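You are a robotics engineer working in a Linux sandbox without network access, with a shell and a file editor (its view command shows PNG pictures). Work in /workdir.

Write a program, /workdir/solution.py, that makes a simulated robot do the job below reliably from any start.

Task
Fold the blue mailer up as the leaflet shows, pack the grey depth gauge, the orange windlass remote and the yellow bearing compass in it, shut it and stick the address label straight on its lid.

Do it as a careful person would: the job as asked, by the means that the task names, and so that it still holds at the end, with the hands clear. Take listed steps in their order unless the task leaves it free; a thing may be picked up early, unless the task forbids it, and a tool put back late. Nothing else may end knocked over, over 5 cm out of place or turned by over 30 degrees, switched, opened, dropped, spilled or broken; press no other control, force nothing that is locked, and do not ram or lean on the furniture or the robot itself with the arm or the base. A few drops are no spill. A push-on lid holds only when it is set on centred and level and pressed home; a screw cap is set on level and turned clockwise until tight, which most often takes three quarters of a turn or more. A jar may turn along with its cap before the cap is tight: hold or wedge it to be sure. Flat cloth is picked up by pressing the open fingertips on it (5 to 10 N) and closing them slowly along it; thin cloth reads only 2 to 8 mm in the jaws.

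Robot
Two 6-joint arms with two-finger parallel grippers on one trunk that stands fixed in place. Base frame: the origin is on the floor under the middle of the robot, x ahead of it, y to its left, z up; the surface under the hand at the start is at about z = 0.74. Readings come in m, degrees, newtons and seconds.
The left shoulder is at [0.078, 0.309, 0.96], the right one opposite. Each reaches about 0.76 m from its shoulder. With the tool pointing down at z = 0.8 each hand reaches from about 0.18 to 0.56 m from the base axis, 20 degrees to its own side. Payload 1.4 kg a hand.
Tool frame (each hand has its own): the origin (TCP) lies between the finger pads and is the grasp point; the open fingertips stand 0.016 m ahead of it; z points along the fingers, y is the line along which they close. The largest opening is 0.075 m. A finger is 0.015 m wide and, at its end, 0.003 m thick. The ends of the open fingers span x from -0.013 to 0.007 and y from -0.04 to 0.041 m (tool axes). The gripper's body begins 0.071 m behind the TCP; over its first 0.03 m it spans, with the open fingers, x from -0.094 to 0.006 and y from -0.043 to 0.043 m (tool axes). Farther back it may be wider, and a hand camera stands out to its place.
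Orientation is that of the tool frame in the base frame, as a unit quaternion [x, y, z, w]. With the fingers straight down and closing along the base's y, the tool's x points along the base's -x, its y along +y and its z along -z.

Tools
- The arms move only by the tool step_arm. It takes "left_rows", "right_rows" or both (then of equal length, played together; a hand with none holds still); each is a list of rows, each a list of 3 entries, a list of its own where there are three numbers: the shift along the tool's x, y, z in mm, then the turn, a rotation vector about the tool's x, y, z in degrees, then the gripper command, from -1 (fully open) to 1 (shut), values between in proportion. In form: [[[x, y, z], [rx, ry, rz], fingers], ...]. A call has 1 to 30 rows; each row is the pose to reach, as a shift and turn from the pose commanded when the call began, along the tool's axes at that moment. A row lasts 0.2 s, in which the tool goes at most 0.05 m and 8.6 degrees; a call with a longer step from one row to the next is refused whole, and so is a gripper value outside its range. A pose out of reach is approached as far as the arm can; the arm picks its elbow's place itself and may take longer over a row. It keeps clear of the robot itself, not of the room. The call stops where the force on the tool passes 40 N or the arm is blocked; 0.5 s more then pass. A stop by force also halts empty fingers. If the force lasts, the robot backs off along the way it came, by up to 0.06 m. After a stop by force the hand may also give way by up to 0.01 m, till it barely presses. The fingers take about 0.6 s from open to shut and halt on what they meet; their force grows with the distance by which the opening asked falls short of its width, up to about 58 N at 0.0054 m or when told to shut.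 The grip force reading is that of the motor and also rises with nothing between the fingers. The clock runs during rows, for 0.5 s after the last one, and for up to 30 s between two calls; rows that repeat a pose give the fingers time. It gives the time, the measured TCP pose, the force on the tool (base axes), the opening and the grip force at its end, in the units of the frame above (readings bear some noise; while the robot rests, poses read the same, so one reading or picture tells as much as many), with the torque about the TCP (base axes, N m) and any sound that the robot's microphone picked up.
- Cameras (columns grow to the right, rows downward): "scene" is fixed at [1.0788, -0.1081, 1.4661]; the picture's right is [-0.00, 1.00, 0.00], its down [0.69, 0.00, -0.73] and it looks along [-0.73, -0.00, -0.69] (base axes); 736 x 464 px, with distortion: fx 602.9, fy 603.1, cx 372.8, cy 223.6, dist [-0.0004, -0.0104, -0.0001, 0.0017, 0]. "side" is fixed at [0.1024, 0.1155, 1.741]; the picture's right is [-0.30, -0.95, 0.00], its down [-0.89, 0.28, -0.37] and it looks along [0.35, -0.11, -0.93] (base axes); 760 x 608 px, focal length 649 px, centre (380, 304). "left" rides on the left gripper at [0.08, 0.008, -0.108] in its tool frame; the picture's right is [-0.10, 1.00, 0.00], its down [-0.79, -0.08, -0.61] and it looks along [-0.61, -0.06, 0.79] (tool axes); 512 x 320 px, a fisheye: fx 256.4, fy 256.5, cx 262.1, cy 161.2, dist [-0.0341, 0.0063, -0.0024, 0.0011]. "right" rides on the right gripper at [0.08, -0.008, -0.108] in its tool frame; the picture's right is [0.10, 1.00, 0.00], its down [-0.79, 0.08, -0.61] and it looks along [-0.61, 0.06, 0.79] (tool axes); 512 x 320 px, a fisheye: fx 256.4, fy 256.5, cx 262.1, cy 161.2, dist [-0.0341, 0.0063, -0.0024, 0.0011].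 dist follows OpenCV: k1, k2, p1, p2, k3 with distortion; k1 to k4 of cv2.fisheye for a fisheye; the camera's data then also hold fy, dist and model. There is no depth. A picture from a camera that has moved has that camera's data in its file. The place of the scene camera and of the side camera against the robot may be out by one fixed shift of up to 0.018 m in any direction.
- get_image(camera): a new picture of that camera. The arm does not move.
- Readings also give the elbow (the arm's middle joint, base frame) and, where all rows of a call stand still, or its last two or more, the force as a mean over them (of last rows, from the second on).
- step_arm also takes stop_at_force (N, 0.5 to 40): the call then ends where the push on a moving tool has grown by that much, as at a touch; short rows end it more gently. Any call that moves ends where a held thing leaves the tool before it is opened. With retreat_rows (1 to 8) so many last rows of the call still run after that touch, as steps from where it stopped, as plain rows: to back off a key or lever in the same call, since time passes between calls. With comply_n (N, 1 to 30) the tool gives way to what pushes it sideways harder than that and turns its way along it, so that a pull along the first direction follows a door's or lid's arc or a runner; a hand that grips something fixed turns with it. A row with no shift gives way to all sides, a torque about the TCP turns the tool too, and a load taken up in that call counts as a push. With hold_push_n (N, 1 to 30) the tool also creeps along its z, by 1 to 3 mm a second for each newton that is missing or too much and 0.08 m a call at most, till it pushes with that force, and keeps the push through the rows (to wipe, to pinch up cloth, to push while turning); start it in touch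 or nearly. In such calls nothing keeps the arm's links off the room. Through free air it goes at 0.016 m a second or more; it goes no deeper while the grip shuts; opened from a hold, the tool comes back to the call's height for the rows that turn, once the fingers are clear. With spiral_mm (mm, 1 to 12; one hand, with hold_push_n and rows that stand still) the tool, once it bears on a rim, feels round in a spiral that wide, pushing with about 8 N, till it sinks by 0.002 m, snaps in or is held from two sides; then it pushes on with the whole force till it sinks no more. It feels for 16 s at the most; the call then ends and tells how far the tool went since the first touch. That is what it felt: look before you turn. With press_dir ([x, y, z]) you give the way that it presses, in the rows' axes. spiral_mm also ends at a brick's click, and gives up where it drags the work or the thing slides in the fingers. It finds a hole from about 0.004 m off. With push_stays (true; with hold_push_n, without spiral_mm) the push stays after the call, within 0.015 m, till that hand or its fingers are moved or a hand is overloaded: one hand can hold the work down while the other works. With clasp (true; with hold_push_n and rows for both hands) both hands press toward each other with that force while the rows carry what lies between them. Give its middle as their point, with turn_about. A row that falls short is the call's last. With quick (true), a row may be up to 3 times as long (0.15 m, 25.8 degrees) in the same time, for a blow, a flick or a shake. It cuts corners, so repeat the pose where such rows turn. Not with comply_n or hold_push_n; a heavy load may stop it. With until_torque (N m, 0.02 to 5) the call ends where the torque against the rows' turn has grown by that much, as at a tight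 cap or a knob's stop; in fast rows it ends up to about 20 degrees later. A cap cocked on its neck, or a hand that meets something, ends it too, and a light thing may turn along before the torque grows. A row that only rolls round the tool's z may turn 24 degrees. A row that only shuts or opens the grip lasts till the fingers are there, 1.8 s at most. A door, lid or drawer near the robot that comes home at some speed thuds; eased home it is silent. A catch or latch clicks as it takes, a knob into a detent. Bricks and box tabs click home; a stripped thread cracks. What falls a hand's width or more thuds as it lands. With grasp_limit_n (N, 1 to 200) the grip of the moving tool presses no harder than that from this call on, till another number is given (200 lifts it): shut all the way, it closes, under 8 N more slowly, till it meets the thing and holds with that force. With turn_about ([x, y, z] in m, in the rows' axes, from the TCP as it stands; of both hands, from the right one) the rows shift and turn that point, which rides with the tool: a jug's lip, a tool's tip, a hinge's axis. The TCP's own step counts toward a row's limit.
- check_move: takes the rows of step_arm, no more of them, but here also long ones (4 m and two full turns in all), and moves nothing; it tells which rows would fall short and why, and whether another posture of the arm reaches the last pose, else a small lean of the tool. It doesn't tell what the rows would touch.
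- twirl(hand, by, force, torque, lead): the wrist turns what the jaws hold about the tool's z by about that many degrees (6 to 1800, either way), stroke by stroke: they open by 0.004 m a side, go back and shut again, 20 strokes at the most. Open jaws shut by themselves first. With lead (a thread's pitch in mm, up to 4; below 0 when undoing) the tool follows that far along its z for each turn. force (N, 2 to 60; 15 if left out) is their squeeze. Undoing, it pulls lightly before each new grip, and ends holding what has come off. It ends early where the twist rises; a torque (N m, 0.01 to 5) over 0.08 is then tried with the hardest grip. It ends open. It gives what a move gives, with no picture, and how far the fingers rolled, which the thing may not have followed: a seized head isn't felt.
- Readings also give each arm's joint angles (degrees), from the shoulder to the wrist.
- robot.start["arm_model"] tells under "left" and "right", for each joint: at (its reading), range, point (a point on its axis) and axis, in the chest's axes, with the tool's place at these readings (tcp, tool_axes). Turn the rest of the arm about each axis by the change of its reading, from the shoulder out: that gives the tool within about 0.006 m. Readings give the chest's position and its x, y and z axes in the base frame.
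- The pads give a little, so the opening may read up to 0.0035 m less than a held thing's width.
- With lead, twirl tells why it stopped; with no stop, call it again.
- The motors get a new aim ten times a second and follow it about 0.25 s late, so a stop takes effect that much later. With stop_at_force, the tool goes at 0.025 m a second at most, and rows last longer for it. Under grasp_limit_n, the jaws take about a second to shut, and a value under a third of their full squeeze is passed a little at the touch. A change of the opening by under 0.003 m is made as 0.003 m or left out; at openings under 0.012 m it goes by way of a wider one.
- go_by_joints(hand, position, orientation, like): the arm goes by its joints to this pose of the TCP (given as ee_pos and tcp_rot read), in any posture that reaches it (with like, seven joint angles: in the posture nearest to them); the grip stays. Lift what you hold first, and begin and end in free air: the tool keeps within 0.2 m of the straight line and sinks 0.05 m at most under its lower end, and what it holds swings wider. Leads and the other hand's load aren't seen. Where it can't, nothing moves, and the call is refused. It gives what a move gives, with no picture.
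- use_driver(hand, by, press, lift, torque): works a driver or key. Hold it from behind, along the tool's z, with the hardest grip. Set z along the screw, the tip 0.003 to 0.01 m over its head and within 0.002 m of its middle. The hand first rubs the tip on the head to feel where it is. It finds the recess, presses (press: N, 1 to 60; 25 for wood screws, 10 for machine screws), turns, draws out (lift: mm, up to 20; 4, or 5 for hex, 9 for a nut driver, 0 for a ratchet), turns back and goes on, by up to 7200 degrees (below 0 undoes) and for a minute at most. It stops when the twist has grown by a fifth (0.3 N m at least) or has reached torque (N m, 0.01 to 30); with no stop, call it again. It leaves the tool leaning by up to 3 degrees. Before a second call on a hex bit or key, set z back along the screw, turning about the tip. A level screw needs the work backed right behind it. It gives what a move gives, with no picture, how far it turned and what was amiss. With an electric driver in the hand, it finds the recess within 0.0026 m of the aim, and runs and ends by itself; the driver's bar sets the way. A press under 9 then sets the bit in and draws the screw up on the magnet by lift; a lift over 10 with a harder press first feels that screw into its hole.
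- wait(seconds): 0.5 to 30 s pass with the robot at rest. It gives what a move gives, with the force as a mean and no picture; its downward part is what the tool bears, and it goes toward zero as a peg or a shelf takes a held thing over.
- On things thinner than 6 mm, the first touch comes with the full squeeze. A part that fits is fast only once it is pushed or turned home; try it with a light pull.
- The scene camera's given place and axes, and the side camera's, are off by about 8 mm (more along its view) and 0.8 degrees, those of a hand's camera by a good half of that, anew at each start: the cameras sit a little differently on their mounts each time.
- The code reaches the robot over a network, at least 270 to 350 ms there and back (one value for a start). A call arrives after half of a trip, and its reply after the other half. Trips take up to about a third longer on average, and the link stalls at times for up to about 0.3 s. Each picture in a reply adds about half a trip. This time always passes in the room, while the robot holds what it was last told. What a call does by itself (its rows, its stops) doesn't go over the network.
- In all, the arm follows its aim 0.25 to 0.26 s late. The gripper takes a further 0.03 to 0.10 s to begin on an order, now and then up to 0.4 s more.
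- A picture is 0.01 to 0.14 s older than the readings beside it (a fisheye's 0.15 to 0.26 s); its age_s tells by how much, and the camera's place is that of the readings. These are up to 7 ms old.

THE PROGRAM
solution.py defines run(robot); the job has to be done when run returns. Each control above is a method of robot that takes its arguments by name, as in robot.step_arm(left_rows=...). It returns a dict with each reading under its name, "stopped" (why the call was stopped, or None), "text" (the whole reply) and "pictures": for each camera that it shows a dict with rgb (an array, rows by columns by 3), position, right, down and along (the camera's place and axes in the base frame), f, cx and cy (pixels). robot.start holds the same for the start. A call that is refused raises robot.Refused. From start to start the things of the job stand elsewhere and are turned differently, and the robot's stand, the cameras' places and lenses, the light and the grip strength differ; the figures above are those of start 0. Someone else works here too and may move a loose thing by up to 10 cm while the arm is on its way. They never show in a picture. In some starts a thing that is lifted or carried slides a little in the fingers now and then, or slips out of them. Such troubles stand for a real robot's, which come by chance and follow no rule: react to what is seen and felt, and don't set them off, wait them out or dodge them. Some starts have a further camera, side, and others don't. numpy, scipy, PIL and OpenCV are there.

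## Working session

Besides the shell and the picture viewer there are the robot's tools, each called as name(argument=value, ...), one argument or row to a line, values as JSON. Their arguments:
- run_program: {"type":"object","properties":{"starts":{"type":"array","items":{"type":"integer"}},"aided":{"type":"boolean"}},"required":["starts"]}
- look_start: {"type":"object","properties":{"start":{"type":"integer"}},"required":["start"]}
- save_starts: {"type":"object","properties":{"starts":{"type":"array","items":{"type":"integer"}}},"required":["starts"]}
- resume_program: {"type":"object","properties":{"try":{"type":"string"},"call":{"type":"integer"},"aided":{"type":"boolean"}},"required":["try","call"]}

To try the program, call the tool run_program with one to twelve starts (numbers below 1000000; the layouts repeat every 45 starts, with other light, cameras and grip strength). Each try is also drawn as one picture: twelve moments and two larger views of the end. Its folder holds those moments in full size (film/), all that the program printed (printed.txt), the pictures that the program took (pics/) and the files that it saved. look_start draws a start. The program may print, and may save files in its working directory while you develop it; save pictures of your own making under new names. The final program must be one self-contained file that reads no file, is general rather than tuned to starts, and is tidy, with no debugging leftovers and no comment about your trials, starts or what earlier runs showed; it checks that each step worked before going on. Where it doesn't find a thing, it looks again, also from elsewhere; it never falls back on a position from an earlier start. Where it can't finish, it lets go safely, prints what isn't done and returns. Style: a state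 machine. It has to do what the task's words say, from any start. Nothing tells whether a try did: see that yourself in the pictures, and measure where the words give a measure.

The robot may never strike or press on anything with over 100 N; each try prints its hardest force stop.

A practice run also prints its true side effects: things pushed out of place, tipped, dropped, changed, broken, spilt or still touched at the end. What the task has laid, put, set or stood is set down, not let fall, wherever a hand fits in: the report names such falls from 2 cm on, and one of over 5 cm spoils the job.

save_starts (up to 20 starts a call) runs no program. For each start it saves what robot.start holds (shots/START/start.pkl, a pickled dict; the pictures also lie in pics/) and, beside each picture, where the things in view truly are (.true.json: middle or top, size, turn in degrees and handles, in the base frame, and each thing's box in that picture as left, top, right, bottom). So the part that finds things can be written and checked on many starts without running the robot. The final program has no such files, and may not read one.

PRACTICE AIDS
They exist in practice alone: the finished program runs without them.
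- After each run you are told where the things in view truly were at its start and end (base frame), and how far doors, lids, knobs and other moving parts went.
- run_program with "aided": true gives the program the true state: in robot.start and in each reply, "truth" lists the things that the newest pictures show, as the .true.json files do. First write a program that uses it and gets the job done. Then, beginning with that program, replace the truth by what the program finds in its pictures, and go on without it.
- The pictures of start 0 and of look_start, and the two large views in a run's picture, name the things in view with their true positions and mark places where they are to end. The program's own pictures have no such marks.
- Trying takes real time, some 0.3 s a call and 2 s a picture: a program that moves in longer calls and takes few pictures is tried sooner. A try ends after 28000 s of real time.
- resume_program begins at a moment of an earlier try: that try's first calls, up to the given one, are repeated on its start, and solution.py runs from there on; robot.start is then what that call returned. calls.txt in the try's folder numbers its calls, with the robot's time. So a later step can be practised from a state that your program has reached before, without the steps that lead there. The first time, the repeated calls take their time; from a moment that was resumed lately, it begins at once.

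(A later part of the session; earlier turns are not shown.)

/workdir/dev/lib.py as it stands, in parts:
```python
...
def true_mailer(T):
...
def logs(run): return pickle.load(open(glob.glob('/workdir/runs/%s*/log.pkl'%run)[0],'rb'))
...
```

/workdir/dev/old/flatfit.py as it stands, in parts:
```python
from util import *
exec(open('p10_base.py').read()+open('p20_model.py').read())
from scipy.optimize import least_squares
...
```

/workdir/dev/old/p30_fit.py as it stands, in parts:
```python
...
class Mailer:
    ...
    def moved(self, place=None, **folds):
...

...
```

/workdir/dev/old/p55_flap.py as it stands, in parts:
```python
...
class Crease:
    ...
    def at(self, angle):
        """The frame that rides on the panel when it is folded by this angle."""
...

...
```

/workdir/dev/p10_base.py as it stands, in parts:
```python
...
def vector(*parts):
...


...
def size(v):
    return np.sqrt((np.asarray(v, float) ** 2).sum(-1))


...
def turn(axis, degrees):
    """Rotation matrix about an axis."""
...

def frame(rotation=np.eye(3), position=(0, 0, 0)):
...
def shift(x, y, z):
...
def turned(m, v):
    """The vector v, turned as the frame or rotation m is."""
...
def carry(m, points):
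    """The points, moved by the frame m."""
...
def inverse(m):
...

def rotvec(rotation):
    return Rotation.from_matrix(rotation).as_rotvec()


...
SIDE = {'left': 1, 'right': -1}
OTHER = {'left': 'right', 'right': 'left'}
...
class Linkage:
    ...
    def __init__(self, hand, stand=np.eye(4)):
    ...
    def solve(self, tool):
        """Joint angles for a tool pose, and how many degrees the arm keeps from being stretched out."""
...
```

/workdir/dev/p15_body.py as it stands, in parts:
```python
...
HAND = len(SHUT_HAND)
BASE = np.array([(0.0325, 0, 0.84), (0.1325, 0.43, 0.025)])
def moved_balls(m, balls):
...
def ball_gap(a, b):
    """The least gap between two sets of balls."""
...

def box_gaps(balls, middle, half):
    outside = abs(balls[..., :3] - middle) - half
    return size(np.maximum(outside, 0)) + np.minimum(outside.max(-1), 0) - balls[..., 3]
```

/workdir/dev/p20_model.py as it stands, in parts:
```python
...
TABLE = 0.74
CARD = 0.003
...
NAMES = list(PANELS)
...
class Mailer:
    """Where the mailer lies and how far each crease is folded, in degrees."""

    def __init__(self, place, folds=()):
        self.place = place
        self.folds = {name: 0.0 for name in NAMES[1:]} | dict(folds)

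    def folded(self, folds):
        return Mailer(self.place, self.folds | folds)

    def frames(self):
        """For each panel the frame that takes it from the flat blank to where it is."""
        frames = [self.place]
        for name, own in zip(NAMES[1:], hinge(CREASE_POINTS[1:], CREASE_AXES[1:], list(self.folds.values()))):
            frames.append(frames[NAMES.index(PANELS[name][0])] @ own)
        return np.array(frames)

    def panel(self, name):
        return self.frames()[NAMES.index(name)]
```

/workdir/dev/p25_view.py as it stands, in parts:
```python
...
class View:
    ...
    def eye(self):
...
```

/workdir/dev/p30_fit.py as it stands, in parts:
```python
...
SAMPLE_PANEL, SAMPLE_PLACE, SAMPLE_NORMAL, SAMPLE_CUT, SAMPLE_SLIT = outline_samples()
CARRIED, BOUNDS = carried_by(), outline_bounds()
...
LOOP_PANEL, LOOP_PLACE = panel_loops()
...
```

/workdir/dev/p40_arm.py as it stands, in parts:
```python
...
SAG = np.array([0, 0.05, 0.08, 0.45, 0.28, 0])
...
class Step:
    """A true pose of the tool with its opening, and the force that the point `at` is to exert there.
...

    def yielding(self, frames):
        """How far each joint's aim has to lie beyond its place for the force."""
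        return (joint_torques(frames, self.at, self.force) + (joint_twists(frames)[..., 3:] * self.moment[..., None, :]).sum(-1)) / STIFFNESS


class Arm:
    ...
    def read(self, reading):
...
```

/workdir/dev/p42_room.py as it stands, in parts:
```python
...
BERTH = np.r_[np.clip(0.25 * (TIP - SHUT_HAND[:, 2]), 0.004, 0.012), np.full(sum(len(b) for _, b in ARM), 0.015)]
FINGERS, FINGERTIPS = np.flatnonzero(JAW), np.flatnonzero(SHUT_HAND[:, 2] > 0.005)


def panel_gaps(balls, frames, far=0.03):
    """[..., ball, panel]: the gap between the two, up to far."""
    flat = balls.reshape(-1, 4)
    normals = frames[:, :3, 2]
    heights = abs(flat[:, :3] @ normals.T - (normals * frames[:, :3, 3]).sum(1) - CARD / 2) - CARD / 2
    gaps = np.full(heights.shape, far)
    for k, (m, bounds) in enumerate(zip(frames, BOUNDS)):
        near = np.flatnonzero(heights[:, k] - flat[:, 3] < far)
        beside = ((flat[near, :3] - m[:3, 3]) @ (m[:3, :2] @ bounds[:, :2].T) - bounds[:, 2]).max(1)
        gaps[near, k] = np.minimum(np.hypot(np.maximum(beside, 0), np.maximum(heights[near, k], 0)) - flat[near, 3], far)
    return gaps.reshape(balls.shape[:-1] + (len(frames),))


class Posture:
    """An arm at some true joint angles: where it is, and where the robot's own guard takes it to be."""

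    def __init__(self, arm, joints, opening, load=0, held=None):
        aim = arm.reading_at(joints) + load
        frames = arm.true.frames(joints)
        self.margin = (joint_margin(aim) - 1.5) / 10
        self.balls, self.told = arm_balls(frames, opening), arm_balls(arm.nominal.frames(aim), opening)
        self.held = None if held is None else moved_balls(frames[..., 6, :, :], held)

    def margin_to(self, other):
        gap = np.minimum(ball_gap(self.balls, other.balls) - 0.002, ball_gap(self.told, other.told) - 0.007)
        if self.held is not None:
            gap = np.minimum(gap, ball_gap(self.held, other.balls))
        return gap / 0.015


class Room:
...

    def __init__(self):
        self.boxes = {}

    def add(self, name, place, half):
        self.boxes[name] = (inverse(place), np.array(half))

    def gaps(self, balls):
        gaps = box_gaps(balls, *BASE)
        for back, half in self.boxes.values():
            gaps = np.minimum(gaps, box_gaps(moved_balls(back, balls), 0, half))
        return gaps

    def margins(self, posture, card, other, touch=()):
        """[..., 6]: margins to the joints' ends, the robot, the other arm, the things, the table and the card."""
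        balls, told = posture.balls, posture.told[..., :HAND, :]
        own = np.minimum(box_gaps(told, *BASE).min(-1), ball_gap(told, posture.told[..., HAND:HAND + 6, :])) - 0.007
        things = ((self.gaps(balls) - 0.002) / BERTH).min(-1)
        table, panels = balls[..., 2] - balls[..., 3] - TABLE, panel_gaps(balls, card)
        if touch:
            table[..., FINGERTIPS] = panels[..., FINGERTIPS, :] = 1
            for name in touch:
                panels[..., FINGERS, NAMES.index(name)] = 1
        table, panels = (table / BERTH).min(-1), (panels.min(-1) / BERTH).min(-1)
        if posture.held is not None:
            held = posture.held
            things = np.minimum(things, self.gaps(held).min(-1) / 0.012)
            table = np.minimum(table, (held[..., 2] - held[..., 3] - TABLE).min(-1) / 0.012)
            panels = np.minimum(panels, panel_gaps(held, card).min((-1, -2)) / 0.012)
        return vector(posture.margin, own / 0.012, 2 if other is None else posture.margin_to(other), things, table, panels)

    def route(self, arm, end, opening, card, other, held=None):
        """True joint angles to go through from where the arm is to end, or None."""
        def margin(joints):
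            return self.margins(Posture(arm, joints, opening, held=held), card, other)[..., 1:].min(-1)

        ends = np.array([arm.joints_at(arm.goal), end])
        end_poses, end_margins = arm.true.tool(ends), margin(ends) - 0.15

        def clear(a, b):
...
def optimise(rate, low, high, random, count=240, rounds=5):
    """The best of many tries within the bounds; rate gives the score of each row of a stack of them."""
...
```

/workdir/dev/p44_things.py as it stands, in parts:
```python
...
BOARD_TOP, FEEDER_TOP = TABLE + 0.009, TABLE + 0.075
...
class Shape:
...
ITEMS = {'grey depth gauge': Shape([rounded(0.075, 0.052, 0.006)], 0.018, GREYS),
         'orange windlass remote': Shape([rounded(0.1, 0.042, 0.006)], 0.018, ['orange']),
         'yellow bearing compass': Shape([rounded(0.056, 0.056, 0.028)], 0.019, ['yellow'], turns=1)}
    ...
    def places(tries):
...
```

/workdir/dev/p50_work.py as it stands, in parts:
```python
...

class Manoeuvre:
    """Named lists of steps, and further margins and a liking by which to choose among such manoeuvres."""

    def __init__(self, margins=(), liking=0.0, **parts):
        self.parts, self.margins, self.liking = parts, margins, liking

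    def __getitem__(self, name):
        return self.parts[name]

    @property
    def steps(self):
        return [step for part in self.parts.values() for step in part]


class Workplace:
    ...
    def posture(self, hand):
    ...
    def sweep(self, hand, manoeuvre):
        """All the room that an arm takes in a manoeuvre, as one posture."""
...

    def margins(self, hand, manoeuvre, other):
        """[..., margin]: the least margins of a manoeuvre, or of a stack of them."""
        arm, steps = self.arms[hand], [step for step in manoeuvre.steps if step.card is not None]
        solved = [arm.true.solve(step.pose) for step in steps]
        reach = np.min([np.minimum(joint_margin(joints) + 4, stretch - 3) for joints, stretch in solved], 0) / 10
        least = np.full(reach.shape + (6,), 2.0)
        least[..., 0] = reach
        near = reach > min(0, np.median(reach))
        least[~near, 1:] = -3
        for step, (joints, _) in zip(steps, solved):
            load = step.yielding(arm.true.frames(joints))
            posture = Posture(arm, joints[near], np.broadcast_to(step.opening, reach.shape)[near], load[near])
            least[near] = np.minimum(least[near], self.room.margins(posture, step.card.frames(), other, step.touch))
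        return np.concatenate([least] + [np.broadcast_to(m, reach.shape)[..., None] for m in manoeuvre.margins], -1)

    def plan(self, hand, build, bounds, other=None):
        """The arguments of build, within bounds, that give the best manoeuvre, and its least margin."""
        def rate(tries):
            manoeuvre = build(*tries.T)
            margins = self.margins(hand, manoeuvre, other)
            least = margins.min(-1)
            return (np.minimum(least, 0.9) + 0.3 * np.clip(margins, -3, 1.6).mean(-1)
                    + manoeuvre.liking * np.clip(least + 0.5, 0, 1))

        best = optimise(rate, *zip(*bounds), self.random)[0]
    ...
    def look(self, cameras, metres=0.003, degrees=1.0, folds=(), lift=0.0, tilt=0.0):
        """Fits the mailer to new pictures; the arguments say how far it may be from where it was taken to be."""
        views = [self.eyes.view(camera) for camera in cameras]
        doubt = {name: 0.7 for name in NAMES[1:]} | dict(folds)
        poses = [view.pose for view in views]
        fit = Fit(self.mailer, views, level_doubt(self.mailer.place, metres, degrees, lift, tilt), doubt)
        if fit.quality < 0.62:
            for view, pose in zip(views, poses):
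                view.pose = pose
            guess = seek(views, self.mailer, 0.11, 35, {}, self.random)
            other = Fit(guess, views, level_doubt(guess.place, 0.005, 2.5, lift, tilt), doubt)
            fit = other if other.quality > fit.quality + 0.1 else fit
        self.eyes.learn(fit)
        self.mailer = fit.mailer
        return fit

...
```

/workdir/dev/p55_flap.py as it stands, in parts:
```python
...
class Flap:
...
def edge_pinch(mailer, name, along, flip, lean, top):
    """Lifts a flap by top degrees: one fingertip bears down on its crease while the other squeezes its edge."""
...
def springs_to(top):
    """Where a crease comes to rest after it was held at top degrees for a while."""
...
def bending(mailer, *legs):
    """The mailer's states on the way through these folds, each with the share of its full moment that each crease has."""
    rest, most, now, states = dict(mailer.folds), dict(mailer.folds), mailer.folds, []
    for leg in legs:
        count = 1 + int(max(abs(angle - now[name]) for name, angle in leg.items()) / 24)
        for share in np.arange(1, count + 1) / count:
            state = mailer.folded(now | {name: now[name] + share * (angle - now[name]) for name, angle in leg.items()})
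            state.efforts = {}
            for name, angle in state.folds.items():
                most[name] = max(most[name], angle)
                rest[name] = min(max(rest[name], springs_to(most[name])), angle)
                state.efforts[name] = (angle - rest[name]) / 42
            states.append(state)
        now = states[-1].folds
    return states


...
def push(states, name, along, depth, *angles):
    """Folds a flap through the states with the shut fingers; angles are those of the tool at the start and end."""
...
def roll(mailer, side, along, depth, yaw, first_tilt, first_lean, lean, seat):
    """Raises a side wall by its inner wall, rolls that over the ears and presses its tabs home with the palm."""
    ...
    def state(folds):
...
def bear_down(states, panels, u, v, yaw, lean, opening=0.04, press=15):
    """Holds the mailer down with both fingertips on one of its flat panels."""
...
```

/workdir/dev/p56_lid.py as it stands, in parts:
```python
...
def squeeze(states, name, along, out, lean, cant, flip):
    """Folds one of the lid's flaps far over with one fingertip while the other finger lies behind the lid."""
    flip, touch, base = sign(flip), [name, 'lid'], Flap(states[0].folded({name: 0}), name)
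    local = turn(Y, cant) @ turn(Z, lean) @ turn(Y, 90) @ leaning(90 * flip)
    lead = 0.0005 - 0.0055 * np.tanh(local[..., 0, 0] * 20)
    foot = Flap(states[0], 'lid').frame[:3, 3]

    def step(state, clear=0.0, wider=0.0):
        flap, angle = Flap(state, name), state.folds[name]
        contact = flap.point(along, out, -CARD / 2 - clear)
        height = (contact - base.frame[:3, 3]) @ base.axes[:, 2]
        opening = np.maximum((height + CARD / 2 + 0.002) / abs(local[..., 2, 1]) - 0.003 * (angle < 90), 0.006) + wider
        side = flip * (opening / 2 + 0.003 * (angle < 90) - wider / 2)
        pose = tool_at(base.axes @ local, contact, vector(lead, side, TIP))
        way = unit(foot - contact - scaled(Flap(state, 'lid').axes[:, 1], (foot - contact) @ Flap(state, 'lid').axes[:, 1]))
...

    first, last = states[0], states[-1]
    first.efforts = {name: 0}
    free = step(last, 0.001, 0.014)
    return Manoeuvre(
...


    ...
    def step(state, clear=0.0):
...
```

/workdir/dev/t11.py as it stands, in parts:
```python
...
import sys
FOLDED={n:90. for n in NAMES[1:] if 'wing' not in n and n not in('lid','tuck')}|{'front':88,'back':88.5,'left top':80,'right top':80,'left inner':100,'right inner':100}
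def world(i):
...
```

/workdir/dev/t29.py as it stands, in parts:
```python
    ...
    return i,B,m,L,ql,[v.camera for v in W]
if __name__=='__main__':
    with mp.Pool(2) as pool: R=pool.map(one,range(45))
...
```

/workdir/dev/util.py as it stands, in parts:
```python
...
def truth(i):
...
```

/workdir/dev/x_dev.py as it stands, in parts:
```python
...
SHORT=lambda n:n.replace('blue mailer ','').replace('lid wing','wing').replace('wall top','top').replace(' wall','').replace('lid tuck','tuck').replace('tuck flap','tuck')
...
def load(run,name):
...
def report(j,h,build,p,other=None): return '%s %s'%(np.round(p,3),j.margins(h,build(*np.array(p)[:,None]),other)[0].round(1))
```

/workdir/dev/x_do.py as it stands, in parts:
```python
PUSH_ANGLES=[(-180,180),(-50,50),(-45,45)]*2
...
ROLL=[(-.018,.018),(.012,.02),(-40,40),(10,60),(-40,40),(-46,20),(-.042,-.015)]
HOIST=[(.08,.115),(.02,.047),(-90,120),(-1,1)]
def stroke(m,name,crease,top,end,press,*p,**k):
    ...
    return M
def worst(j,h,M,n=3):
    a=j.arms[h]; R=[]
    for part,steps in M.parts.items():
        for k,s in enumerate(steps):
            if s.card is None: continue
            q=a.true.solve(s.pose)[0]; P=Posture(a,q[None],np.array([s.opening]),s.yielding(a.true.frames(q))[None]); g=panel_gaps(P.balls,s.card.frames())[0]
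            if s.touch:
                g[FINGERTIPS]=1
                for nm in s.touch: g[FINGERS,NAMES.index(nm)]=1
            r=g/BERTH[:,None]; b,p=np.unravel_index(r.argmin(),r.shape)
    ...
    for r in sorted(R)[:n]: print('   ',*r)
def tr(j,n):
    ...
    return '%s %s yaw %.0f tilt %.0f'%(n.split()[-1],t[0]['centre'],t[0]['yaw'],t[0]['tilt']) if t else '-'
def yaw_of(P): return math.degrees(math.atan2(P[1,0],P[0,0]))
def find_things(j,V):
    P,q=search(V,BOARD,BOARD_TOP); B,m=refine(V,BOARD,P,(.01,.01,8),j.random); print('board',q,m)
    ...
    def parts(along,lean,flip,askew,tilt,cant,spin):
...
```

```bash
cd /workdir/dev; cat > t30.py <<'E'
from lib import *
exec(open('x_do.py').read())
TH=pickle.load(open('things.pkl','rb'))
for i in range(45):
    T=truth(i); B,m,L,q,c=TH[i]; M=true_mailer(list(T.values())); l=T.get('address label')
    print('%2d blank %.3f %6.3f %3.0f | board %.3f %.3f %3.0f | label %s | leaf %.3f %6.3f %3.0f'%(i,*M.place[:2,3],yaw_of(M.place),*B[:2,3],yaw_of(B),'%.3f %.3f %3.0f'%(*l['centre'][:2],l['yaw']+90) if l else '-',*L[:2,3],yaw_of(L)))
print(truth(14).keys())
E
OMP_NUM_THREADS=1 python3 t30.py
```

```text
 0 blank 0.360 -0.149 -14 | board 0.489 0.167  -8 | label 0.460 -0.393 -33 | leaf 0.690 -0.160   0
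 1 blank 0.360 -0.071  23 | board 0.537 0.231  -2 | label 0.508 -0.390 -10 | leaf 0.734 -0.120  -6
 2 blank 0.243 -0.123   0 | board 0.450 0.189  -0 | label 0.424 -0.416 -18 | leaf 0.634 -0.200  -9
 3 blank 0.360 -0.063  27 | board 0.468 0.272  -5 | label 0.463 -0.362 -17 | leaf 0.842  0.268 -66
 4 blank 0.401 -0.137  16 | board 0.600 0.237  -2 | label 0.591 -0.439   9 | leaf 0.790 -0.052   3
 5 blank 0.345  0.011  23 | board 0.534 0.319  -7 | label 0.561 -0.291  23 | leaf 0.734 -0.012   0
 6 blank 0.245 -0.020  15 | board 0.430 0.316 -11 | label 0.430 -0.271  22 | leaf 0.638  0.028  -3
 7 blank 0.356 -0.072  17 | board 0.525 0.267 -10 | label 0.557 -0.347 -13 | leaf 0.738 -0.056   0
 8 blank 0.281  0.006  14 | board 0.452 0.322  -6 | label 0.465 -0.260 -17 | leaf 0.638  0.040  -6
 9 blank 0.319 -0.141  -6 | board 0.475 0.218  -5 | label 0.510 -0.378   2 | leaf 0.686 -0.108   0
10 blank 0.343 -0.100  18 | board 0.530 0.236  -0 | label 0.502 -0.347 -18 | leaf 0.734 -0.160  -6
11 blank 0.350 -0.015 -11 | board 0.610 0.272   4 | label 0.476 -0.333  22 | leaf 0.690 -0.128  -6
12 blank 0.344 -0.180   1 | board 0.545 0.179  -2 | label 0.524 -0.445 -15 | leaf 0.734 -0.148   0
13 blank 0.437 -0.214  22 | board 0.577 0.117  -1 | label 0.611 -0.441 -34 | leaf 0.786 -0.148  -6
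14 blank 0.394 -0.033  14 | board 0.544 0.274  -4 | label 0.533 -0.335  37 | leaf 0.738 -0.032   3
15 blank 0.242 -0.060  -1 | board 0.492 0.189  -1 | label 0.417 -0.497  22 | leaf 0.638 -0.156   0
16 blank 0.303 -0.057  -3 | board 0.450 0.331  -3 | label 0.421 -0.294  11 | leaf 0.834  0.272 -81
17 blank 0.394 -0.206  26 | board 0.582 0.114  -4 | label 0.564 -0.504  -6 | leaf 0.790 -0.196  -3
18 blank 0.271 -0.075  19 | board 0.448 0.233   2 | label 0.408 -0.404   4 | leaf 0.638 -0.112   0
19 blank 0.254 -0.177  -1 | board 0.445 0.164 -11 | label 0.404 -0.410 -13 | leaf 0.634 -0.156   0
20 blank 0.293 -0.112   9 | board 0.505 0.168  -3 | label 0.450 -0.398 -18 | leaf 0.686 -0.164   0
21 blank 0.245 -0.031  -1 | board 0.425 0.274  -9 | label 0.420 -0.355 -17 | leaf 0.822  0.180 -81
22 blank 0.302 -0.044 -23 | board 0.431 0.269 -10 | label 0.438 -0.366 -18 | leaf 0.638 -0.088  -3
23 blank 0.307 -0.178   2 | board 0.451 0.173  -2 | label 0.387 -0.489  14 | leaf 0.642 -0.156   0
24 blank 0.301 -0.191  31 | board 0.426 0.131  -1 | label 0.394 -0.533   5 | leaf 0.638 -0.180   0
25 blank 0.294 -0.232  -6 | board 0.437 0.111  -6 | label 0.424 -0.476  -1 | leaf 0.634 -0.204   0
26 blank 0.398 -0.037  -9 | board 0.534 0.280  -5 | label 0.518 -0.309 -17 | leaf 0.738 -0.080   3
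27 blank 0.325 -0.196  10 | board 0.490 0.113  -3 | label 0.471 -0.487  38 | leaf 0.690 -0.148   9
28 blank 0.305 -0.174  20 | board 0.486 0.184   1 | label 0.479 -0.398 -16 | leaf 0.686 -0.124  -3
29 blank 0.333 -0.167  29 | board 0.485 0.170  -5 | label 0.499 -0.469 -11 | leaf 0.690 -0.160   0
30 blank 0.405 -0.191   6 | board 0.537 0.178  -2 | label 0.516 -0.500  33 | leaf 0.734 -0.168   0
31 blank 0.284 -0.139 -13 | board 0.545 0.130   6 | label 0.400 -0.526  25 | leaf 0.642 -0.232   3
32 blank 0.368 -0.047   8 | board 0.541 0.285  -2 | label 0.516 -0.354  -3 | leaf 0.734 -0.056   0
33 blank 0.392 -0.214  19 | board 0.586 0.124   1 | label 0.590 -0.473   3 | leaf 0.786 -0.212   0
34 blank 0.314 -0.214  -5 | board 0.415 0.130  -1 | label 0.479 -0.496 -24 | leaf 0.690 -0.216   3
35 blank 0.275 -0.200 -10 | board 0.509 0.180  -3 | label 0.425 -0.476  11 | leaf 0.634 -0.192   6
36 blank 0.450 -0.222  -8 | board 0.597 0.127  -7 | label 0.602 -0.508  13 | leaf 0.786 -0.208   0
37 blank 0.369 -0.046  16 | board 0.522 0.272  -2 | label 0.545 -0.328  26 | leaf 0.738 -0.136   0
38 blank 0.319 -0.132  19 | board 0.490 0.237  -1 | label 0.484 -0.394  -5 | leaf 0.690 -0.136   3
39 blank 0.240 -0.175   7 | board 0.421 0.130  -4 | label 0.394 -0.521  26 | leaf 0.634 -0.204   0
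40 blank 0.310 -0.190  -9 | board 0.434 0.166  -3 | label 0.414 -0.408 -34 | leaf 0.634 -0.148  -6
41 blank 0.325 -0.246   3 | board 0.478 0.127  -5 | label 0.495 -0.477 -19 | leaf 0.690 -0.180   0
42 blank 0.305 -0.103 -18 | board 0.445 0.287  -1 | label 0.462 -0.397  30 | leaf 0.638 -0.060   3
43 blank 0.259 -0.178 -13 | board 0.446 0.156 -13 | label 0.450 -0.443 -21 | leaf 0.638 -0.088   6
44 blank 0.460  0.018 -32 | board 0.598 0.341  -1 | label 0.598 -0.306 -27 | leaf 0.786  0.040  -3
dict_keys(['blue mailer', 'grey depth gauge', 'blue mailer inside', 'orange windlass remote', 'yellow bearing compass', 'address label', 'blue mailer front wall', 'blue mailer right front ear', 'blue mailer right outer wall', 'blue mailer right wall top', 'blue mailer right inner wall', 'blue mailer left front ear', 'blue mailer right back ear', 'blue mailer back wall', 'blue mailer left outer wall', 'blue mailer left wall top'])
```

View /workdir/start0/pics/000_scene.png

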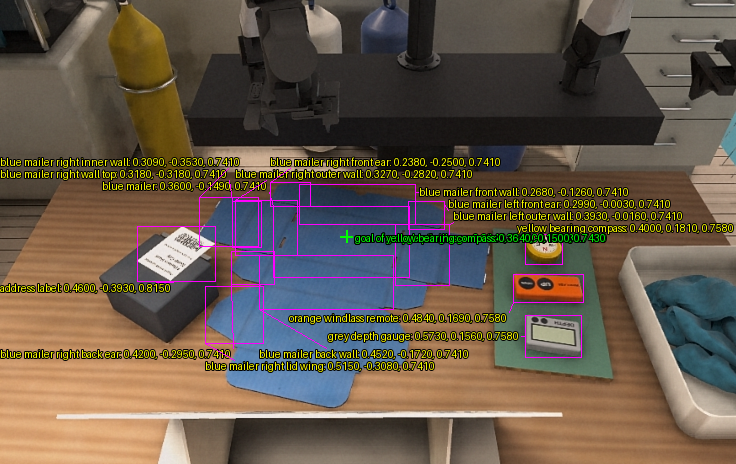

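```bash
cd /workdir/dev; cp -r /workdir/dev /workdir/dev_bak_060; python3 - <<'E'
import re
def sub(f,a,b):
    s=open(f).read(); assert s.count(a)==1,(f,a,s.count(a)); open(f,'w').write(s.replace(a,b))
sub('p20_model.py',"""| dict(folds)

    def folded""","""| dict(folds)
        self.efforts = dict.fromkeys(self.folds, 0.0)

    def folded""")
sub('p20_model.py','''"""Where the mailer lies and how far each crease is folded, in degrees."""''','''"""Where the mailer lies, how far each crease is folded (degrees) and with what share of its full moment it resists."""''')
sub('p20_model.py',"""    def frames(self):
        \"\"\"For each""","""    def at(self, place):
        return Mailer(place, self.folds)

    def frames(self):
        \"\"\"For each""")
sub('p10_base.py',"""def rotvec(rotation):""","""def yaw_of(m):
    return np.degrees(np.arctan2(m[..., 1, 0], m[..., 0, 0]))


def rotvec(rotation):""")
sub('p40_arm.py',"""    def yielding(self""","""    def moved(self, m):
        return Step(m @ self.pose, self.opening, turned(m, self.force), carry(m, self.at), self.card, self.touch, self.told,
                    turned(m, self.moment))

    def yielding(self""")
sub('p42_room.py',"""other, touch=()):
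        \"\"\"[..., 6]: margins to the joints' ends, the robot, the other arm, the things, the table and the card.\"\"\"""","""other, touch=(), moved=np.eye(4)):
        \"\"\"[..., 6]: margins to the joints' ends, the robot, the other arm, the things, the table and the (moved) card.\"\"\"""")
sub('p42_room.py',"panel_gaps(balls, card)\n        if touch","panel_gaps(moved_balls(inverse(moved), balls), card)\n        if touch")
sub('p50_work.py',"""    def margins(self, hand, manoeuvre, other):
        \"\"\"[..., margin]: the least margins of a manoeuvre, or of a stack of them.\"\"\"
        arm, steps = self.arms[hand], [step for step in manoeuvre.steps if step.card is not None]
""","""    def margins(self, hand, manoeuvre, other=None, moved=np.eye(4)):
        \"\"\"[..., margin]: the least margins of a manoeuvre, or of a stack of them, were it moved along with the mailer.\"\"\"
        arm, steps = self.arms[hand], [step.moved(moved) for step in manoeuvre.steps if step.card is not None]
""")
sub('p50_work.py',"""        least[~near, 1:] = -3
""","""        least[~near, 1:], moved = -3, np.broadcast_to(moved, reach.shape + (4, 4))[near]
""")
sub('p50_work.py',"step.card.frames(), other, step.touch))","step.card.frames(), other, step.touch, moved))")
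sub('p50_work.py',"""            margins = self.margins(hand, manoeuvre, other)
            least = margins.min(-1)
            return (np.minimum(least, 0.9) + 0.3 * np.clip(margins, -3, 1.6).mean(-1)
                    + manoeuvre.liking * np.clip(least + 0.5, 0, 1))
""","""            return merit(self.margins(hand, manoeuvre, other), manoeuvre.liking)
""")
sub('p50_work.py',"""class Manoeuvre:""","""def merit(margins, liking):
    least = margins.min(-1)
    return np.minimum(least, 0.9) + 0.3 * np.clip(margins, -3, 1.6).mean(-1) + liking * np.clip(least + 0.5, 0, 1)


class Manoeuvre:""")
sub('p55_flap.py',"            state.efforts = {}\n","")
sub('p56_lid.py',"    first.efforts = {name: 0}\n","")
sub('x_do.py',"def yaw_of(P): return math.degrees(math.atan2(P[1,0],P[0,0]))\n","")
E
cat > t31.py <<'E'
from lib import *
exec(open('x_do.py').read())
import multiprocessing as mp, sys
TH=pickle.load(open('things.pkl','rb'))
def world(i):
    j=load('018','survey'); T=truth(i); j.room.boxes={}; B,m,L,q,c=TH[i]
    for a in j.arms.values(): a.true=a.nominal; a.errors=np.array([np.zeros(6),SAG]); a.seen=np.zeros(6)
    if i in(3,16,21): L=frame(np.eye(3),({3:.69,16:.635,21:.635}[i],-.05,TABLE))
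    j.places={n:frame(turn(Z,T[n]['yaw']),(*T[n]['centre'][:2],BOARD_TOP)) for n in ITEMS}
    j.board=B=B@shift(0,0,-.009)
    j.room.add('board',B,(.14,.08,.009)); j.room.add('basket',B@shift(.07,.25,0),(.23,.15,.1)); j.room.add('leaflet',L@frame(turn(Y,28))@shift(.1,0,.14),(.1,.21,.16))
    for n,p in j.places.items(): j.room.add(n,p,(*ITEMS[n].half,ITEMS[n].height))
    t=T['address label']; j.label=frame(turn(Z,t['yaw']+90),(*t['centre'][:2],FEEDER_TOP))
    j.room.add('feeder',j.label@shift(.039,0,-.075),(.059,.06,.075)); j.room.add('label',j.label,(.045,.035,.001))
    j.mailer=Mailer(frame(turn(Z,T['blue mailer']['yaw']+90),(*T['blue mailer']['centre'][:2],TABLE)))
    return j
def on_table(t): return frame(turn(Z,t[...,2]),vector(t[...,0],t[...,1],TABLE))
def card_balls(m):
    k=np.flatnonzero(SAMPLE_CUT&~SAMPLE_SLIT)[::2]; p=carry(m.at(np.eye(4)).frames()[SAMPLE_PANEL[k]],vector(*SAMPLE_PLACE[k].T,CARD/2)); return np.c_[p,np.full(len(p),CARD/2)]
def station(j,errands,wish):
    balls=card_balls(j.mailer); back=inverse(j.mailer.place); cuts=np.cumsum([3]+[len(e[2]) for e in errands])
    def margins(t):
        P=on_table(t); parts=np.split(t,cuts,-1)[1:]; Ms=[e[1](*p.T) for e,p in zip(errands,parts)]
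        gap=j.room.gaps(moved_balls(P,balls)).min(-1)
        return np.concatenate([gap[:,None]/0.008]+[j.margins(e[0],M,None,P@back) for e,M in zip(errands,Ms)],-1)
    rate=lambda t:merit(margins(t),-size((t[:,:3]-wish)/(.15,.5,80)))
    b=[(.26,.44),(wish[1]-.12,wish[1]+.1),(-35,30)]+[x for e in errands for x in e[2]]
    t=optimise(rate,*zip(*b),j.random,400,8)[0]; return t[:3],margins(t[None]).min()
def pushing(m,name,top): return [m.folded({name:a}) for a in [m.folds[name]]+list(np.linspace(35,top,7))+[88]]
def one(a):
    i,order=a; j=world(i); out=[]; wish=np.array([.385,min(j.board[1,3]-.34,-.06),5]); t0=time.time()
    def fold(**k): j.mailer=j.mailer.folded({n.replace('_',' '):v for n,v in k.items()})
    def go(tag,options,helper=None,move=True):
        def here():
            R=[]
            for errands in options:
                ps=[j.plan(*e) for e in errands]; s=min(p[1] for p in ps)
                if helper and s>0:
                    h,b,_=errands[0]; M=b(*ps[0][0]); S=[st.card for st in M.steps if st.card is not None][::3]
                    ph,sh=j.plan(OTHER[h],lambda *p:bear_down(S,helper,*p),[(-.05,.24 if 'lid' in helper else .05),(-.09,.09),(-180,180),(-40,40)],j.sweep(h,M))
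                    R.append((s,h,sh))
                else: R.append((s,errands[0][0],9))
                if min(R[-1][0],R[-1][2])>.5: break
            return max(R,key=lambda r:min(r[0],r[2]))
        r=here()
        if r[0]<.45 and move:
            t,s=max((station(j,e,wish) for e in options),key=lambda r:r[1])
            if s>r[0]+.1: j.mailer=j.mailer.at(on_table(t)); out.append('[%.2f %.2f %.0f: %.1f]'%(*t,s)); r=here()
        if min(r[0],r[2])<.45: out.append('%s%s=%.1f/%.1f'%(tag,r[1][0],r[0],r[2]))
    both=lambda b,bounds,hands=SIDE:[[(h,b,bounds)] for h in hands]
    for s in SIDE: go('pi'+s[0],both(lambda *p:edge_pinch(j.mailer,s+' inner',*p),[(-.012,.012),(-1,1),(-35,35),(32,45)],[s,OTHER[s]]),move=False); j.mailer=j.mailer.folded({s+' inner':15})
    for s in SIDE:
        n=s+' back ear'; go('pe'+s[0],both(lambda *p:edge_pinch(j.mailer,n,*p),[(.075,.104),(-1,1),(-35,35),(32,45)],[s,OTHER[s]]),move=s=='right'); j.mailer=j.mailer.folded({n:14})
        go('Pe'+s[0],both(lambda *p:push(pushing(j.mailer,n,148),n,*p),[(.075,.104),(.012,.02)]+PUSH_ANGLES,[s,OTHER[s]]),('floor','back','lid'),move=s=='right'); j.mailer=j.mailer.folded({n:87})
    def hoist():
        for rest,top in((0,56),(28,78)):
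            fold(back=rest); go('h%d'%top,[[(h,lambda *p,h=h:stroke(j.mailer,h+' back ear','back',top,springs_to(top)-3,5,*p),HOIST)] for h in('right','left')],('floor',))
        fold(back=42)
    if order: hoist()
    go('pf',both(lambda *p:edge_pinch(j.mailer,'front',*p),[(-.085,.085),(-1,1),(-35,35),(32,45)],['right','left'])); fold(front=14)
    go('Pf',both(lambda *p:push(pushing(j.mailer,'front',150),'front',*p),[(-.085,.085),(.012,.02)]+PUSH_ANGLES,['right','left']),('floor',) if order else('floor','back','lid')); fold(front=88,left_front_ear=-14,right_front_ear=-14)
    for s in SIDE:
        n=s+' front ear'; go('ce'+s[0],both(lambda *p:stroke(j.mailer,n,n,149,87,0,*p),[(-.112,-.085),(.02,.045),(-130,130),(-1,1)],[s,OTHER[s]]),('floor',) if order else('floor','back','lid')); j.mailer=j.mailer.folded({n:87})
    if not order: hoist()
    go('roll',[[(h,lambda *p,h=h:stroke(j.mailer,h+' back ear','back',92,92,5,*p),HOIST),(OTHER[h],lambda *p,h=h:roll(j.mailer.folded({'back':90}),OTHER[h],*p),ROLL)] for h in('right','left')])
    return '%2d %d '%a+' '.join(out)+' t%.0f'%(time.time()-t0)
if __name__=='__main__':
    with mp.Pool(2) as pool:
        for r in pool.imap(one,eval(sys.argv[1])): print(r,flush=True)
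E
export OMP_NUM_THREADS=1 OPENBLAS_NUM_THREADS=1; time timeout 560 python3 t31.py "[(i,o) for i in (19,40,6,0,25,14) for o in (0,1)]"
```

```text
19 0 pirr=0.1/9.0 [0.32 -0.14 1: 0.9] [0.27 -0.12 11: 0.9] [0.31 -0.14 -20: 0.9] Pfl=0.2/2.0 [0.32 -0.17 -0: 0.9] [0.37 -0.18 -13: 0.2] rollr=0.2/9.0 t199
19 1 pirr=0.1/9.0 [0.32 -0.14 1: 0.9] [0.27 -0.12 11: 0.9] [0.36 -0.15 -11: 1.2] [0.37 -0.16 -12: 1.3] cell=-3.0/9.0 cerr=0.9/-0.1 rolll=0.2/9.0 t173
40 0 pirr=0.3/9.0 [0.31 -0.15 8: 0.9] [0.29 -0.14 17: 0.9] [0.31 -0.14 -18: 0.7] Pfl=0.1/2.0 [0.31 -0.15 -5: 0.9] celr=1.6/-3.0 [0.31 -0.15 7: 0.9] [0.42 -0.13 30: 0.2] rollr=0.2/9.0 t198
40 1 pirr=0.3/9.0 [0.31 -0.15 8: 0.9] [0.29 -0.14 17: 0.9] [0.37 -0.15 -8: 0.9] celr=1.4/-0.7 cerr=1.4/-0.3 rolll=0.2/9.0 t140
 6 0 pill=-0.2/9.0 pirr=-0.5/9.0 [0.35 -0.18 -27: 1.3] celr=0.8/-1.3 [0.30 0.02 15: 0.9] [0.36 -0.02 -9: 0.2] rollr=0.2/9.0 t155
 6 1 pill=-0.2/9.0 pirr=-0.5/9.0 [0.36 0.00 -8: 0.9] [0.37 0.00 -30: 0.9] cell=1.4/0.2 cerl=0.7/-0.8 rollr=0.2/9.0 t171
real	9m20.011s
user	0m0.265s
sys	0m0.054s
```

```bash
cd /workdir/dev; cat > t32.py <<'E'
from t31 import *
import cProfile,pstats
j=world(14); j.mailer=Mailer(on_table(np.array([.385,-.1,0])),{'left inner':15,'right inner':15,'front':88,'back':90}|{s+e:87 for s in SIDE for e in(' front ear',' back ear')})
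del j.room.boxes['feeder'], j.room.boxes['label']
b=lambda *p:roll(j.mailer,'left',*p)
pr=cProfile.Profile(); pr.enable(); p,s=j.plan('left',b,ROLL); pr.disable(); print(report(j,'left',b,p)); worst(j,'left',b(*p))
pstats.Stats(pr).sort_stats('tottime').print_stats(10)
for i in (19,6,40):
    j=world(i)
    for s in SIDE:
        b=lambda *p:edge_pinch(j.mailer,s+' inner',*p); p,_=j.plan(s,b,[(-.012,.012),(-1,1),(-35,35),(32,45)]); print(i,s,report(j,s,b,p))
        p,_=j.plan(s,b,[(-.045,.045),(-1,1),(-35,35),(32,45)]); print(i,s,report(j,s,b,p))
E
export OMP_NUM_THREADS=1 OPENBLAS_NUM_THREADS=1; python3 t32.py 2>&1 | cut -c1-200
```

```text
[ -0.003   0.012   0.071  45.442 -17.994 -25.024  -0.031] [3.7 2.  2.  1.8 1.7 0.2 1.6]
    0.23 seat 2 left top 68 [-6.0, 0.0, -83.0, 14.0] [-50.0, 42.0, 18.0, 1.0, 38.0, -37.0]
    0.32 down 3 left front ear 4 [4.0, 3.0, 2.0, 3.0] [-45.0, 36.0, 12.0, 21.0, 15.0, -43.0]
    0.43 lean 0 left back ear 10 [3.0, 4.0, -18.0, 4.0] [-49.0, 38.0, 22.0, -4.0, 33.0, -39.0]
         344528 function calls in 6.538 seconds

   Ordered by: internal time
   List reduced from 200 to 10 due to restriction <10>

   ncalls  tottime  percall  cumtime  percall filename:lineno(function)
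    14201    2.906    0.000    2.906    0.000 {method 'reduce' of 'numpy.ufunc' objects}
      189    1.327    0.007    2.104    0.011 /workdir/dev/p42_room.py:10(panel_gaps)
     2835    0.580    0.000    0.621    0.000 /workdir/dev/p15_body.py:35(moved_balls)
     1512    0.499    0.000    2.322    0.002 /workdir/dev/p15_body.py:55(box_gaps)
     2828    0.144    0.000    0.226    0.000 /workdir/dev/p10_base.py:37(turn)
      189    0.118    0.001    0.350    0.002 /workdir/dev/p15_body.py:47(ball_gap)
      378    0.113    0.000    0.287    0.001 /workdir/dev/p15_body.py:40(arm_balls)
     4389    0.089    0.000    0.589    0.000 /workdir/dev/p10_base.py:24(size)
      189    0.066    0.000    5.591    0.030 /workdir/dev/p42_room.py:55(margins)
     4263    0.065    0.000    0.066    0.000 /workdir/dev/p10_base.py:32(cross)


19 left [ 0.012  0.317  7.156 32.   ] [-0.3 -0.3  2.   0.7  1.7  1. ]
19 left [ 0.045  0.369 -5.445 32.   ] [0.3 0.3 2.  1.5 2.  1.3]
19 right [-0.012 -0.929 14.766 33.914] [4.1 0.1 2.  0.1 1.2 0.5]
19 right [-0.018 -0.949 17.562 33.505] [3.9 0.4 2.  0.4 1.1 0.4]
6 left [ 0.012  0.732 28.117 32.   ] [ 1.6 -0.2  2.   0.8  0.6 -0.2]
6 left [ 0.045  0.587 19.291 32.   ] [1.7 0.3 2.  1.4 1.1 0.3]
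6 right [ 0.012 -0.929 -9.638 33.797] [ 3.7 -0.5  2.  -0.5  2.   1.2]
6 right [-0.04  -0.908 15.196 34.528] [2.6 0.2 2.  0.2 1.2 0.4]
40 left [ -0.006   0.659 -12.234  32.279] [0.9 1.6 2.  2.  2.  1.3]
40 left [ -0.007   1.    -11.675  32.   ] [0.9 1.7 2.  2.  2.  1.3]
40 right [ 0.002 -0.854  2.961 42.03 ] [4.1 0.3 2.  0.3 1.3 0.5]
40 right [ 0.002 -0.693  2.899 39.587] [4.1 0.4 2.  0.3 1.5 0.7]
```

```bash
cd /workdir/dev; cat > ed.py <<'E'
def sub(f,a,b):
    s=open(f).read(); assert s.count(a)==1,(f,a,s.count(a)); open(f,'w').write(s.replace(a,b))
def cut(f,a,b,new=''):
    s=open(f).read(); assert s.count(a)==1,(f,a,s.count(a)); i=s.index(a); k=s.index(b,i) if b else len(s); open(f,'w').write(s[:i]+new+s[k:])
E
python3 - <<'E'
from ed import *
sub('p10_base.py',"    return np.sqrt((np.asarray(v, float) ** 2).sum(-1))","    return np.sqrt(np.einsum('...i,...i', v, v))")
cut('p15_body.py',"def box_gaps(",None,'''def box_gaps(balls, middle, half):
    x, y, z = (abs(balls[..., k] - middle[k]) - half[k] for k in range(3))
    outside = np.sqrt(np.maximum(x, 0) ** 2 + np.maximum(y, 0) ** 2 + np.maximum(z, 0) ** 2)
    return outside + np.minimum(np.maximum(np.maximum(x, y), z), 0) - balls[..., 3]
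''')
cut('p42_room.py',"def panel_gaps(","class Posture",'''FAR = 0.03


def nearby(columns, corners):
    """The indices of the balls, given as rows of x, y, z and radius, that may be near the hull of the corners."""
    low, high = corners.min(0)[:, None] - FAR, corners.max(0)[:, None] + FAR
    return np.flatnonzero(((columns[:3] + columns[3] > low) & (columns[:3] - columns[3] < high)).all(0))


def card_gaps(balls, frames, spared=()):
    """For each ball the gap to the nearest panel; the panels that are spared do not count for the fingers."""
    columns, corners = balls.reshape(-1, 4).T.copy(), carry(frames[LOOP_PANEL], LOOP_PLACE)
    gaps, index = np.full(columns.shape[1], FAR), nearby(columns, corners)
    columns, finger = columns[:, index], index % balls.shape[-2] < len(FINGERS)
    for k, (name, m, bounds) in enumerate(zip(NAMES, frames, BOUNDS)):
        near = nearby(columns, corners[LOOP_PANEL == k])
        near = near[~finger[near]] if name in spared else near
        local = m[:3, :3].T @ (columns[:3, near] - m[:3, 3:])
        beside, above = (bounds[:, :2] @ local[:2] - bounds[:, 2:]).max(0), abs(local[2] - CARD / 2) - CARD / 2
        gap = np.hypot(np.maximum(beside, 0), np.maximum(above, 0)) - columns[3, near]
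        gaps[index[near]] = np.minimum(gaps[index[near]], gap)
    return gaps.reshape(balls.shape[:-1])


''')
sub('p42_room.py',"SHUT_HAND[:, 2] > 0.005)\n\n\nFAR","SHUT_HAND[:, 2] > 0.005)\nFAR")
cut('p42_room.py',"    def __init__(self):\n        self.boxes","    def route(",'''    def __init__(self):
        self.boxes = {}

    def add(self, name, place, half):
        corners = np.array([(x, y, z) for x in (-1, 1) for y in (-1, 1) for z in (-1, 1)]) * half
        self.boxes[name] = (inverse(place), np.array(half), carry(place, corners))

    def remove(self, *names):
        for name in names:
            self.boxes.pop(name, None)

    def gaps(self, balls):
        """For each ball the gap to the nearest box."""
        flat = balls.reshape(-1, 4)
        columns, gaps = flat.T.copy(), np.minimum(box_gaps(flat, *BASE), FAR)
        for back, half, corners in self.boxes.values():
            near = nearby(columns, corners)
            gaps[near] = np.minimum(gaps[near], box_gaps(moved_balls(back, flat[near]), (0, 0, 0), half))
        return gaps.reshape(balls.shape[:-1])

    def margins(self, posture, card, other, touch=(), moved=np.eye(4)):
        """[..., 6]: margins to the joints' ends, the robot, the other arm, the things, the table and the (moved) card."""
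        balls, told = posture.balls, posture.told[..., :HAND, :]
        own = np.minimum(box_gaps(told, *BASE).min(-1), ball_gap(told, posture.told[..., HAND:HAND + 6, :])) - 0.007
        things, table = self.gaps(balls) - 0.002, balls[..., 2] - balls[..., 3] - TABLE
        panels = card_gaps(moved_balls(inverse(moved), balls), card, touch)
        if touch:
            table[..., FINGERTIPS] = panels[..., FINGERTIPS] = 1
        things, table, panels = ((gaps / BERTH).min(-1) for gaps in (things, table, panels))
        if posture.held is not None:
            held = posture.held
            things = np.minimum(things, self.gaps(held).min(-1) / 0.012)
            table = np.minimum(table, (held[..., 2] - held[..., 3] - TABLE).min(-1) / 0.012)
            panels = np.minimum(panels, card_gaps(held, card).min(-1) / 0.012)
        return vector(posture.margin, own / 0.012, 2 if other is None else posture.margin_to(other), things, table, panels)

''')
cut('x_do.py',"def worst(","def tr(",'''def worst(j,h,M,n=3):
    a=j.arms[h]; R=[]
    for part,steps in M.parts.items():
        for k,s in enumerate(steps):
            if s.card is None: continue
            q=a.true.solve(s.pose)[0]; P=Posture(a,q[None],np.array([s.opening]),s.yielding(a.true.frames(q))[None]); m=j.room.margins(P,s.card.frames(),None,s.touch)[0]
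            R.append((round(float(m.min()),2),part,k,m.round(1).tolist(),q.round().tolist()))
    for r in sorted(R)[:n]: print('   ',*r)
''')
E
export OMP_NUM_THREADS=1 OPENBLAS_NUM_THREADS=1; python3 t32.py 2>&1 | cut -c1-200
```

```text
[ -0.003   0.012   0.071  45.442 -17.994 -25.024  -0.031] [3.7 2.  2.  1.8 1.7 0.2 1.6]
    0.23 seat 2 [5.2, 4.8, 2.0, 1.9, 1.8, 0.2] [-50.0, 42.0, 18.0, 1.0, 38.0, -37.0]
    0.32 down 3 [6.6, 4.9, 2.0, 1.9, 6.2, 0.3] [-45.0, 36.0, 12.0, 21.0, 15.0, -43.0]
    0.43 lean 0 [5.3, 6.2, 2.0, 1.9, 2.9, 0.4] [-49.0, 38.0, 22.0, -4.0, 33.0, -39.0]
         413639 function calls in 3.908 seconds

   Ordered by: internal time
   List reduced from 209 to 10 due to restriction <10>

   ncalls  tottime  percall  cumtime  percall filename:lineno(function)
     4536    1.341    0.000    2.115    0.000 /workdir/dev/p42_room.py:11(nearby)
    21530    0.994    0.000    0.994    0.000 {method 'reduce' of 'numpy.ufunc' objects}
     2835    0.221    0.000    0.251    0.000 /workdir/dev/p15_body.py:35(moved_balls)
      189    0.202    0.001    2.249    0.012 /workdir/dev/p42_room.py:17(card_gaps)
     2828    0.147    0.000    0.235    0.000 /workdir/dev/p10_base.py:37(turn)
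      189    0.121    0.001    0.353    0.002 /workdir/dev/p15_body.py:47(ball_gap)
      378    0.098    0.000    0.269    0.001 /workdir/dev/p15_body.py:40(arm_balls)
     4263    0.067    0.000    0.068    0.000 /workdir/dev/p10_base.py:32(cross)
     1512    0.066    0.000    0.106    0.000 /workdir/dev/p15_body.py:55(box_gaps)
     3367    0.064    0.000    0.065    0.000 /workdir/dev/p10_base.py:54(turned)


19 left [ 0.012  0.317  7.156 32.   ] [-0.3 -0.3  2.   0.7  1.7  1. ]
19 left [ 0.045  0.369 -5.445 32.   ] [0.3 0.3 2.  1.5 2.  1.3]
19 right [-0.012 -0.929 14.766 33.914] [4.1 0.1 2.  0.1 1.2 0.5]
19 right [-0.018 -0.949 17.562 33.505] [3.9 0.4 2.  0.4 1.1 0.4]
6 left [ 0.012  0.732 28.117 32.   ] [ 1.6 -0.2  2.   0.8  0.6 -0.2]
6 left [ 0.045  0.587 19.291 32.   ] [1.7 0.3 2.  1.4 1.1 0.3]
6 right [ 0.012 -0.929 -9.638 33.797] [ 3.7 -0.5  2.  -0.5  2.   1.2]
6 right [-0.04  -0.908 15.196 34.528] [2.6 0.2 2.  0.2 1.2 0.4]
40 left [ -0.006   0.659 -12.234  32.279] [0.9 1.6 2.  1.9 2.  1.3]
40 left [ -0.007   1.    -11.675  32.   ] [0.9 1.7 2.  1.9 2.  1.3]
40 right [ 0.002 -0.854  2.961 42.03 ] [4.1 0.3 2.  0.3 1.3 0.5]
40 right [ 0.002 -0.693  2.899 39.587] [4.1 0.4 2.  0.3 1.5 0.7]
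```

```bash
cd /workdir/dev; ls -la ../runs/*/log.pkl | awk '{print $5/1e6, $9}' | tr '\n' ' '; df -h /workdir | tail -1; cat > t33.py <<'E'
from lib import *
import sys
for run in sys.argv[1:]:
    L=logs(run); out=[]
    for l in L:
        F={SHORT(t['name']):t['now'] for t in l['truth'] if 'now' in t}
        if l['cam']!='scene': out.append('%d%s'%(l['n'],l['cam'][0]))
    print(run,len(L),' '.join(out),list(L[0]['state'].keys()))
E
python3 t33.py 028 030 031 032 040 050 054 059
```

```text
22.229 ../runs/005_start14/log.pkl 19.0117 ../runs/006_start14/log.pkl 4.06199 ../runs/007_start14/log.pkl 2.00083 ../runs/008_start14/log.pkl 1.50049 ../runs/009_start14/log.pkl 5.81997 ../runs/011_start14/log.pkl 5.81996 ../runs/012_start14/log.pkl 5.31967 ../runs/013_start14/log.pkl 7.02941 ../runs/014_start14/log.pkl 3.42976 ../runs/015_start14/log.pkl 3.42961 ../runs/016_start14/log.pkl 29.3368 ../runs/017_start0/log.pkl 29.3383 ../runs/017_start14/log.pkl 29.3385 ../runs/017_start17/log.pkl 14.8895 ../runs/018_start14/log.pkl 26.7785 ../runs/019_start14/log.pkl 35.0447 ../runs/020_start14/log.pkl 13.4421 ../runs/021_start14/log.pkl 12.3406 ../runs/022_start14/log.pkl 15.9132 ../runs/023_start14/log.pkl 12.3405 ../runs/024_start14/log.pkl 30.9234 ../runs/025_start14/log.pkl 35.0238 ../runs/026_start14/log.pkl 26.8126 ../runs/027_start14/log.pkl 19.386 ../runs/028_start14/log.pkl 10.8424 ../runs/029_start14/log.pkl 4.10308 ../runs/030_start14/log.pkl 27.861 ../runs/031_start14/log.pkl 36.6058 ../runs/032_start14/log.pkl 24.555 ../runs/033_start14/log.pkl 3.06984 ../runs/034_start14/log.pkl 24.5583 ../runs/035_start14/log.pkl 21.4876 ../runs/036_start14/log.pkl 23.0244 ../runs/037_start14/log.pkl 19.6214 ../runs/038_start14/log.pkl 16.8523 ../runs/039_start14/log.pkl 11.7479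 ../runs/040_start14/log.pkl 13.8826 ../runs/041_start14/log.pkl 13.0673 ../runs/042_start14/log.pkl 7.02069 ../runs/043_start14/log.pkl 7.02071 ../runs/044_start14/log.pkl 30.3338 ../runs/045_start14/log.pkl 13.9146 ../runs/046_start14/log.pkl 2.03514 ../runs/047_start14/log.pkl 26.2621 ../runs/048_start14/log.pkl 0.492167 ../runs/049_start14/log.pkl 17.0089 ../runs/050_start14/log.pkl 31.3328 ../runs/051_start14/log.pkl 1.03796 ../runs/052_start14/log.pkl 26.7097 ../runs/053_start14/log.pkl 60.9526 ../runs/054_start14/log.pkl 21.2216 ../runs/055_start14/log.pkl 33.675 ../runs/056_start14/log.pkl 19.6502 ../runs/057_start14/log.pkl 19.6709 ../runs/058_start14/log.pkl 22.7885 ../runs/059_start14/log.pkl 36.7472 ../runs/060_start14/log.pkl /dev/vda        252G  3.4G   78G   5% /
028 27 35l 42l 46r 54r 60r 68r 76l 94l 100r 110r 118r 134r 140l 147l 153r 171r ['__cls', 'motion', 'arms', 'eyes', 'room', 'mailer', 'sizes']
030 5 183l 184r ['__cls', 'motion', 'arms', 'eyes', 'room', 'mailer', 'sizes']
031 29 194r 202r 213r 261r ['__cls', 'motion', 'arms', 'eyes', 'room', 'mailer', 'sizes']
032 39 212l 224l 236r 248r 259r 274l 326l ['__cls', 'motion', 'arms', 'eyes', 'room', 'mailer', 'sizes']
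040 16 236r 243l 246r 252r 260l 263r 266r 273l 276l ['__cls', 'motion', 'arms', 'eyes', 'room', 'mailer', 'sizes']
050 19 350l 360r 399r 403r 404l ['__cls', 'motion', 'arms', 'eyes', 'room', 'mailer', 'sizes']
054 68 528l 529r 534l 544r 554r 558r 572r 579r 590l 603l 609l 627l 633l 645l 650l 666l 674l 712l ['__cls', 'motion', 'arms', 'eyes', 'room', 'mailer', 'sizes', 'board', 'places', 'label']
059 24 654l 669r 670l 719l ['__cls', 'motion', 'arms', 'eyes', 'room', 'mailer', 'sizes', 'board', 'places', 'label']
```

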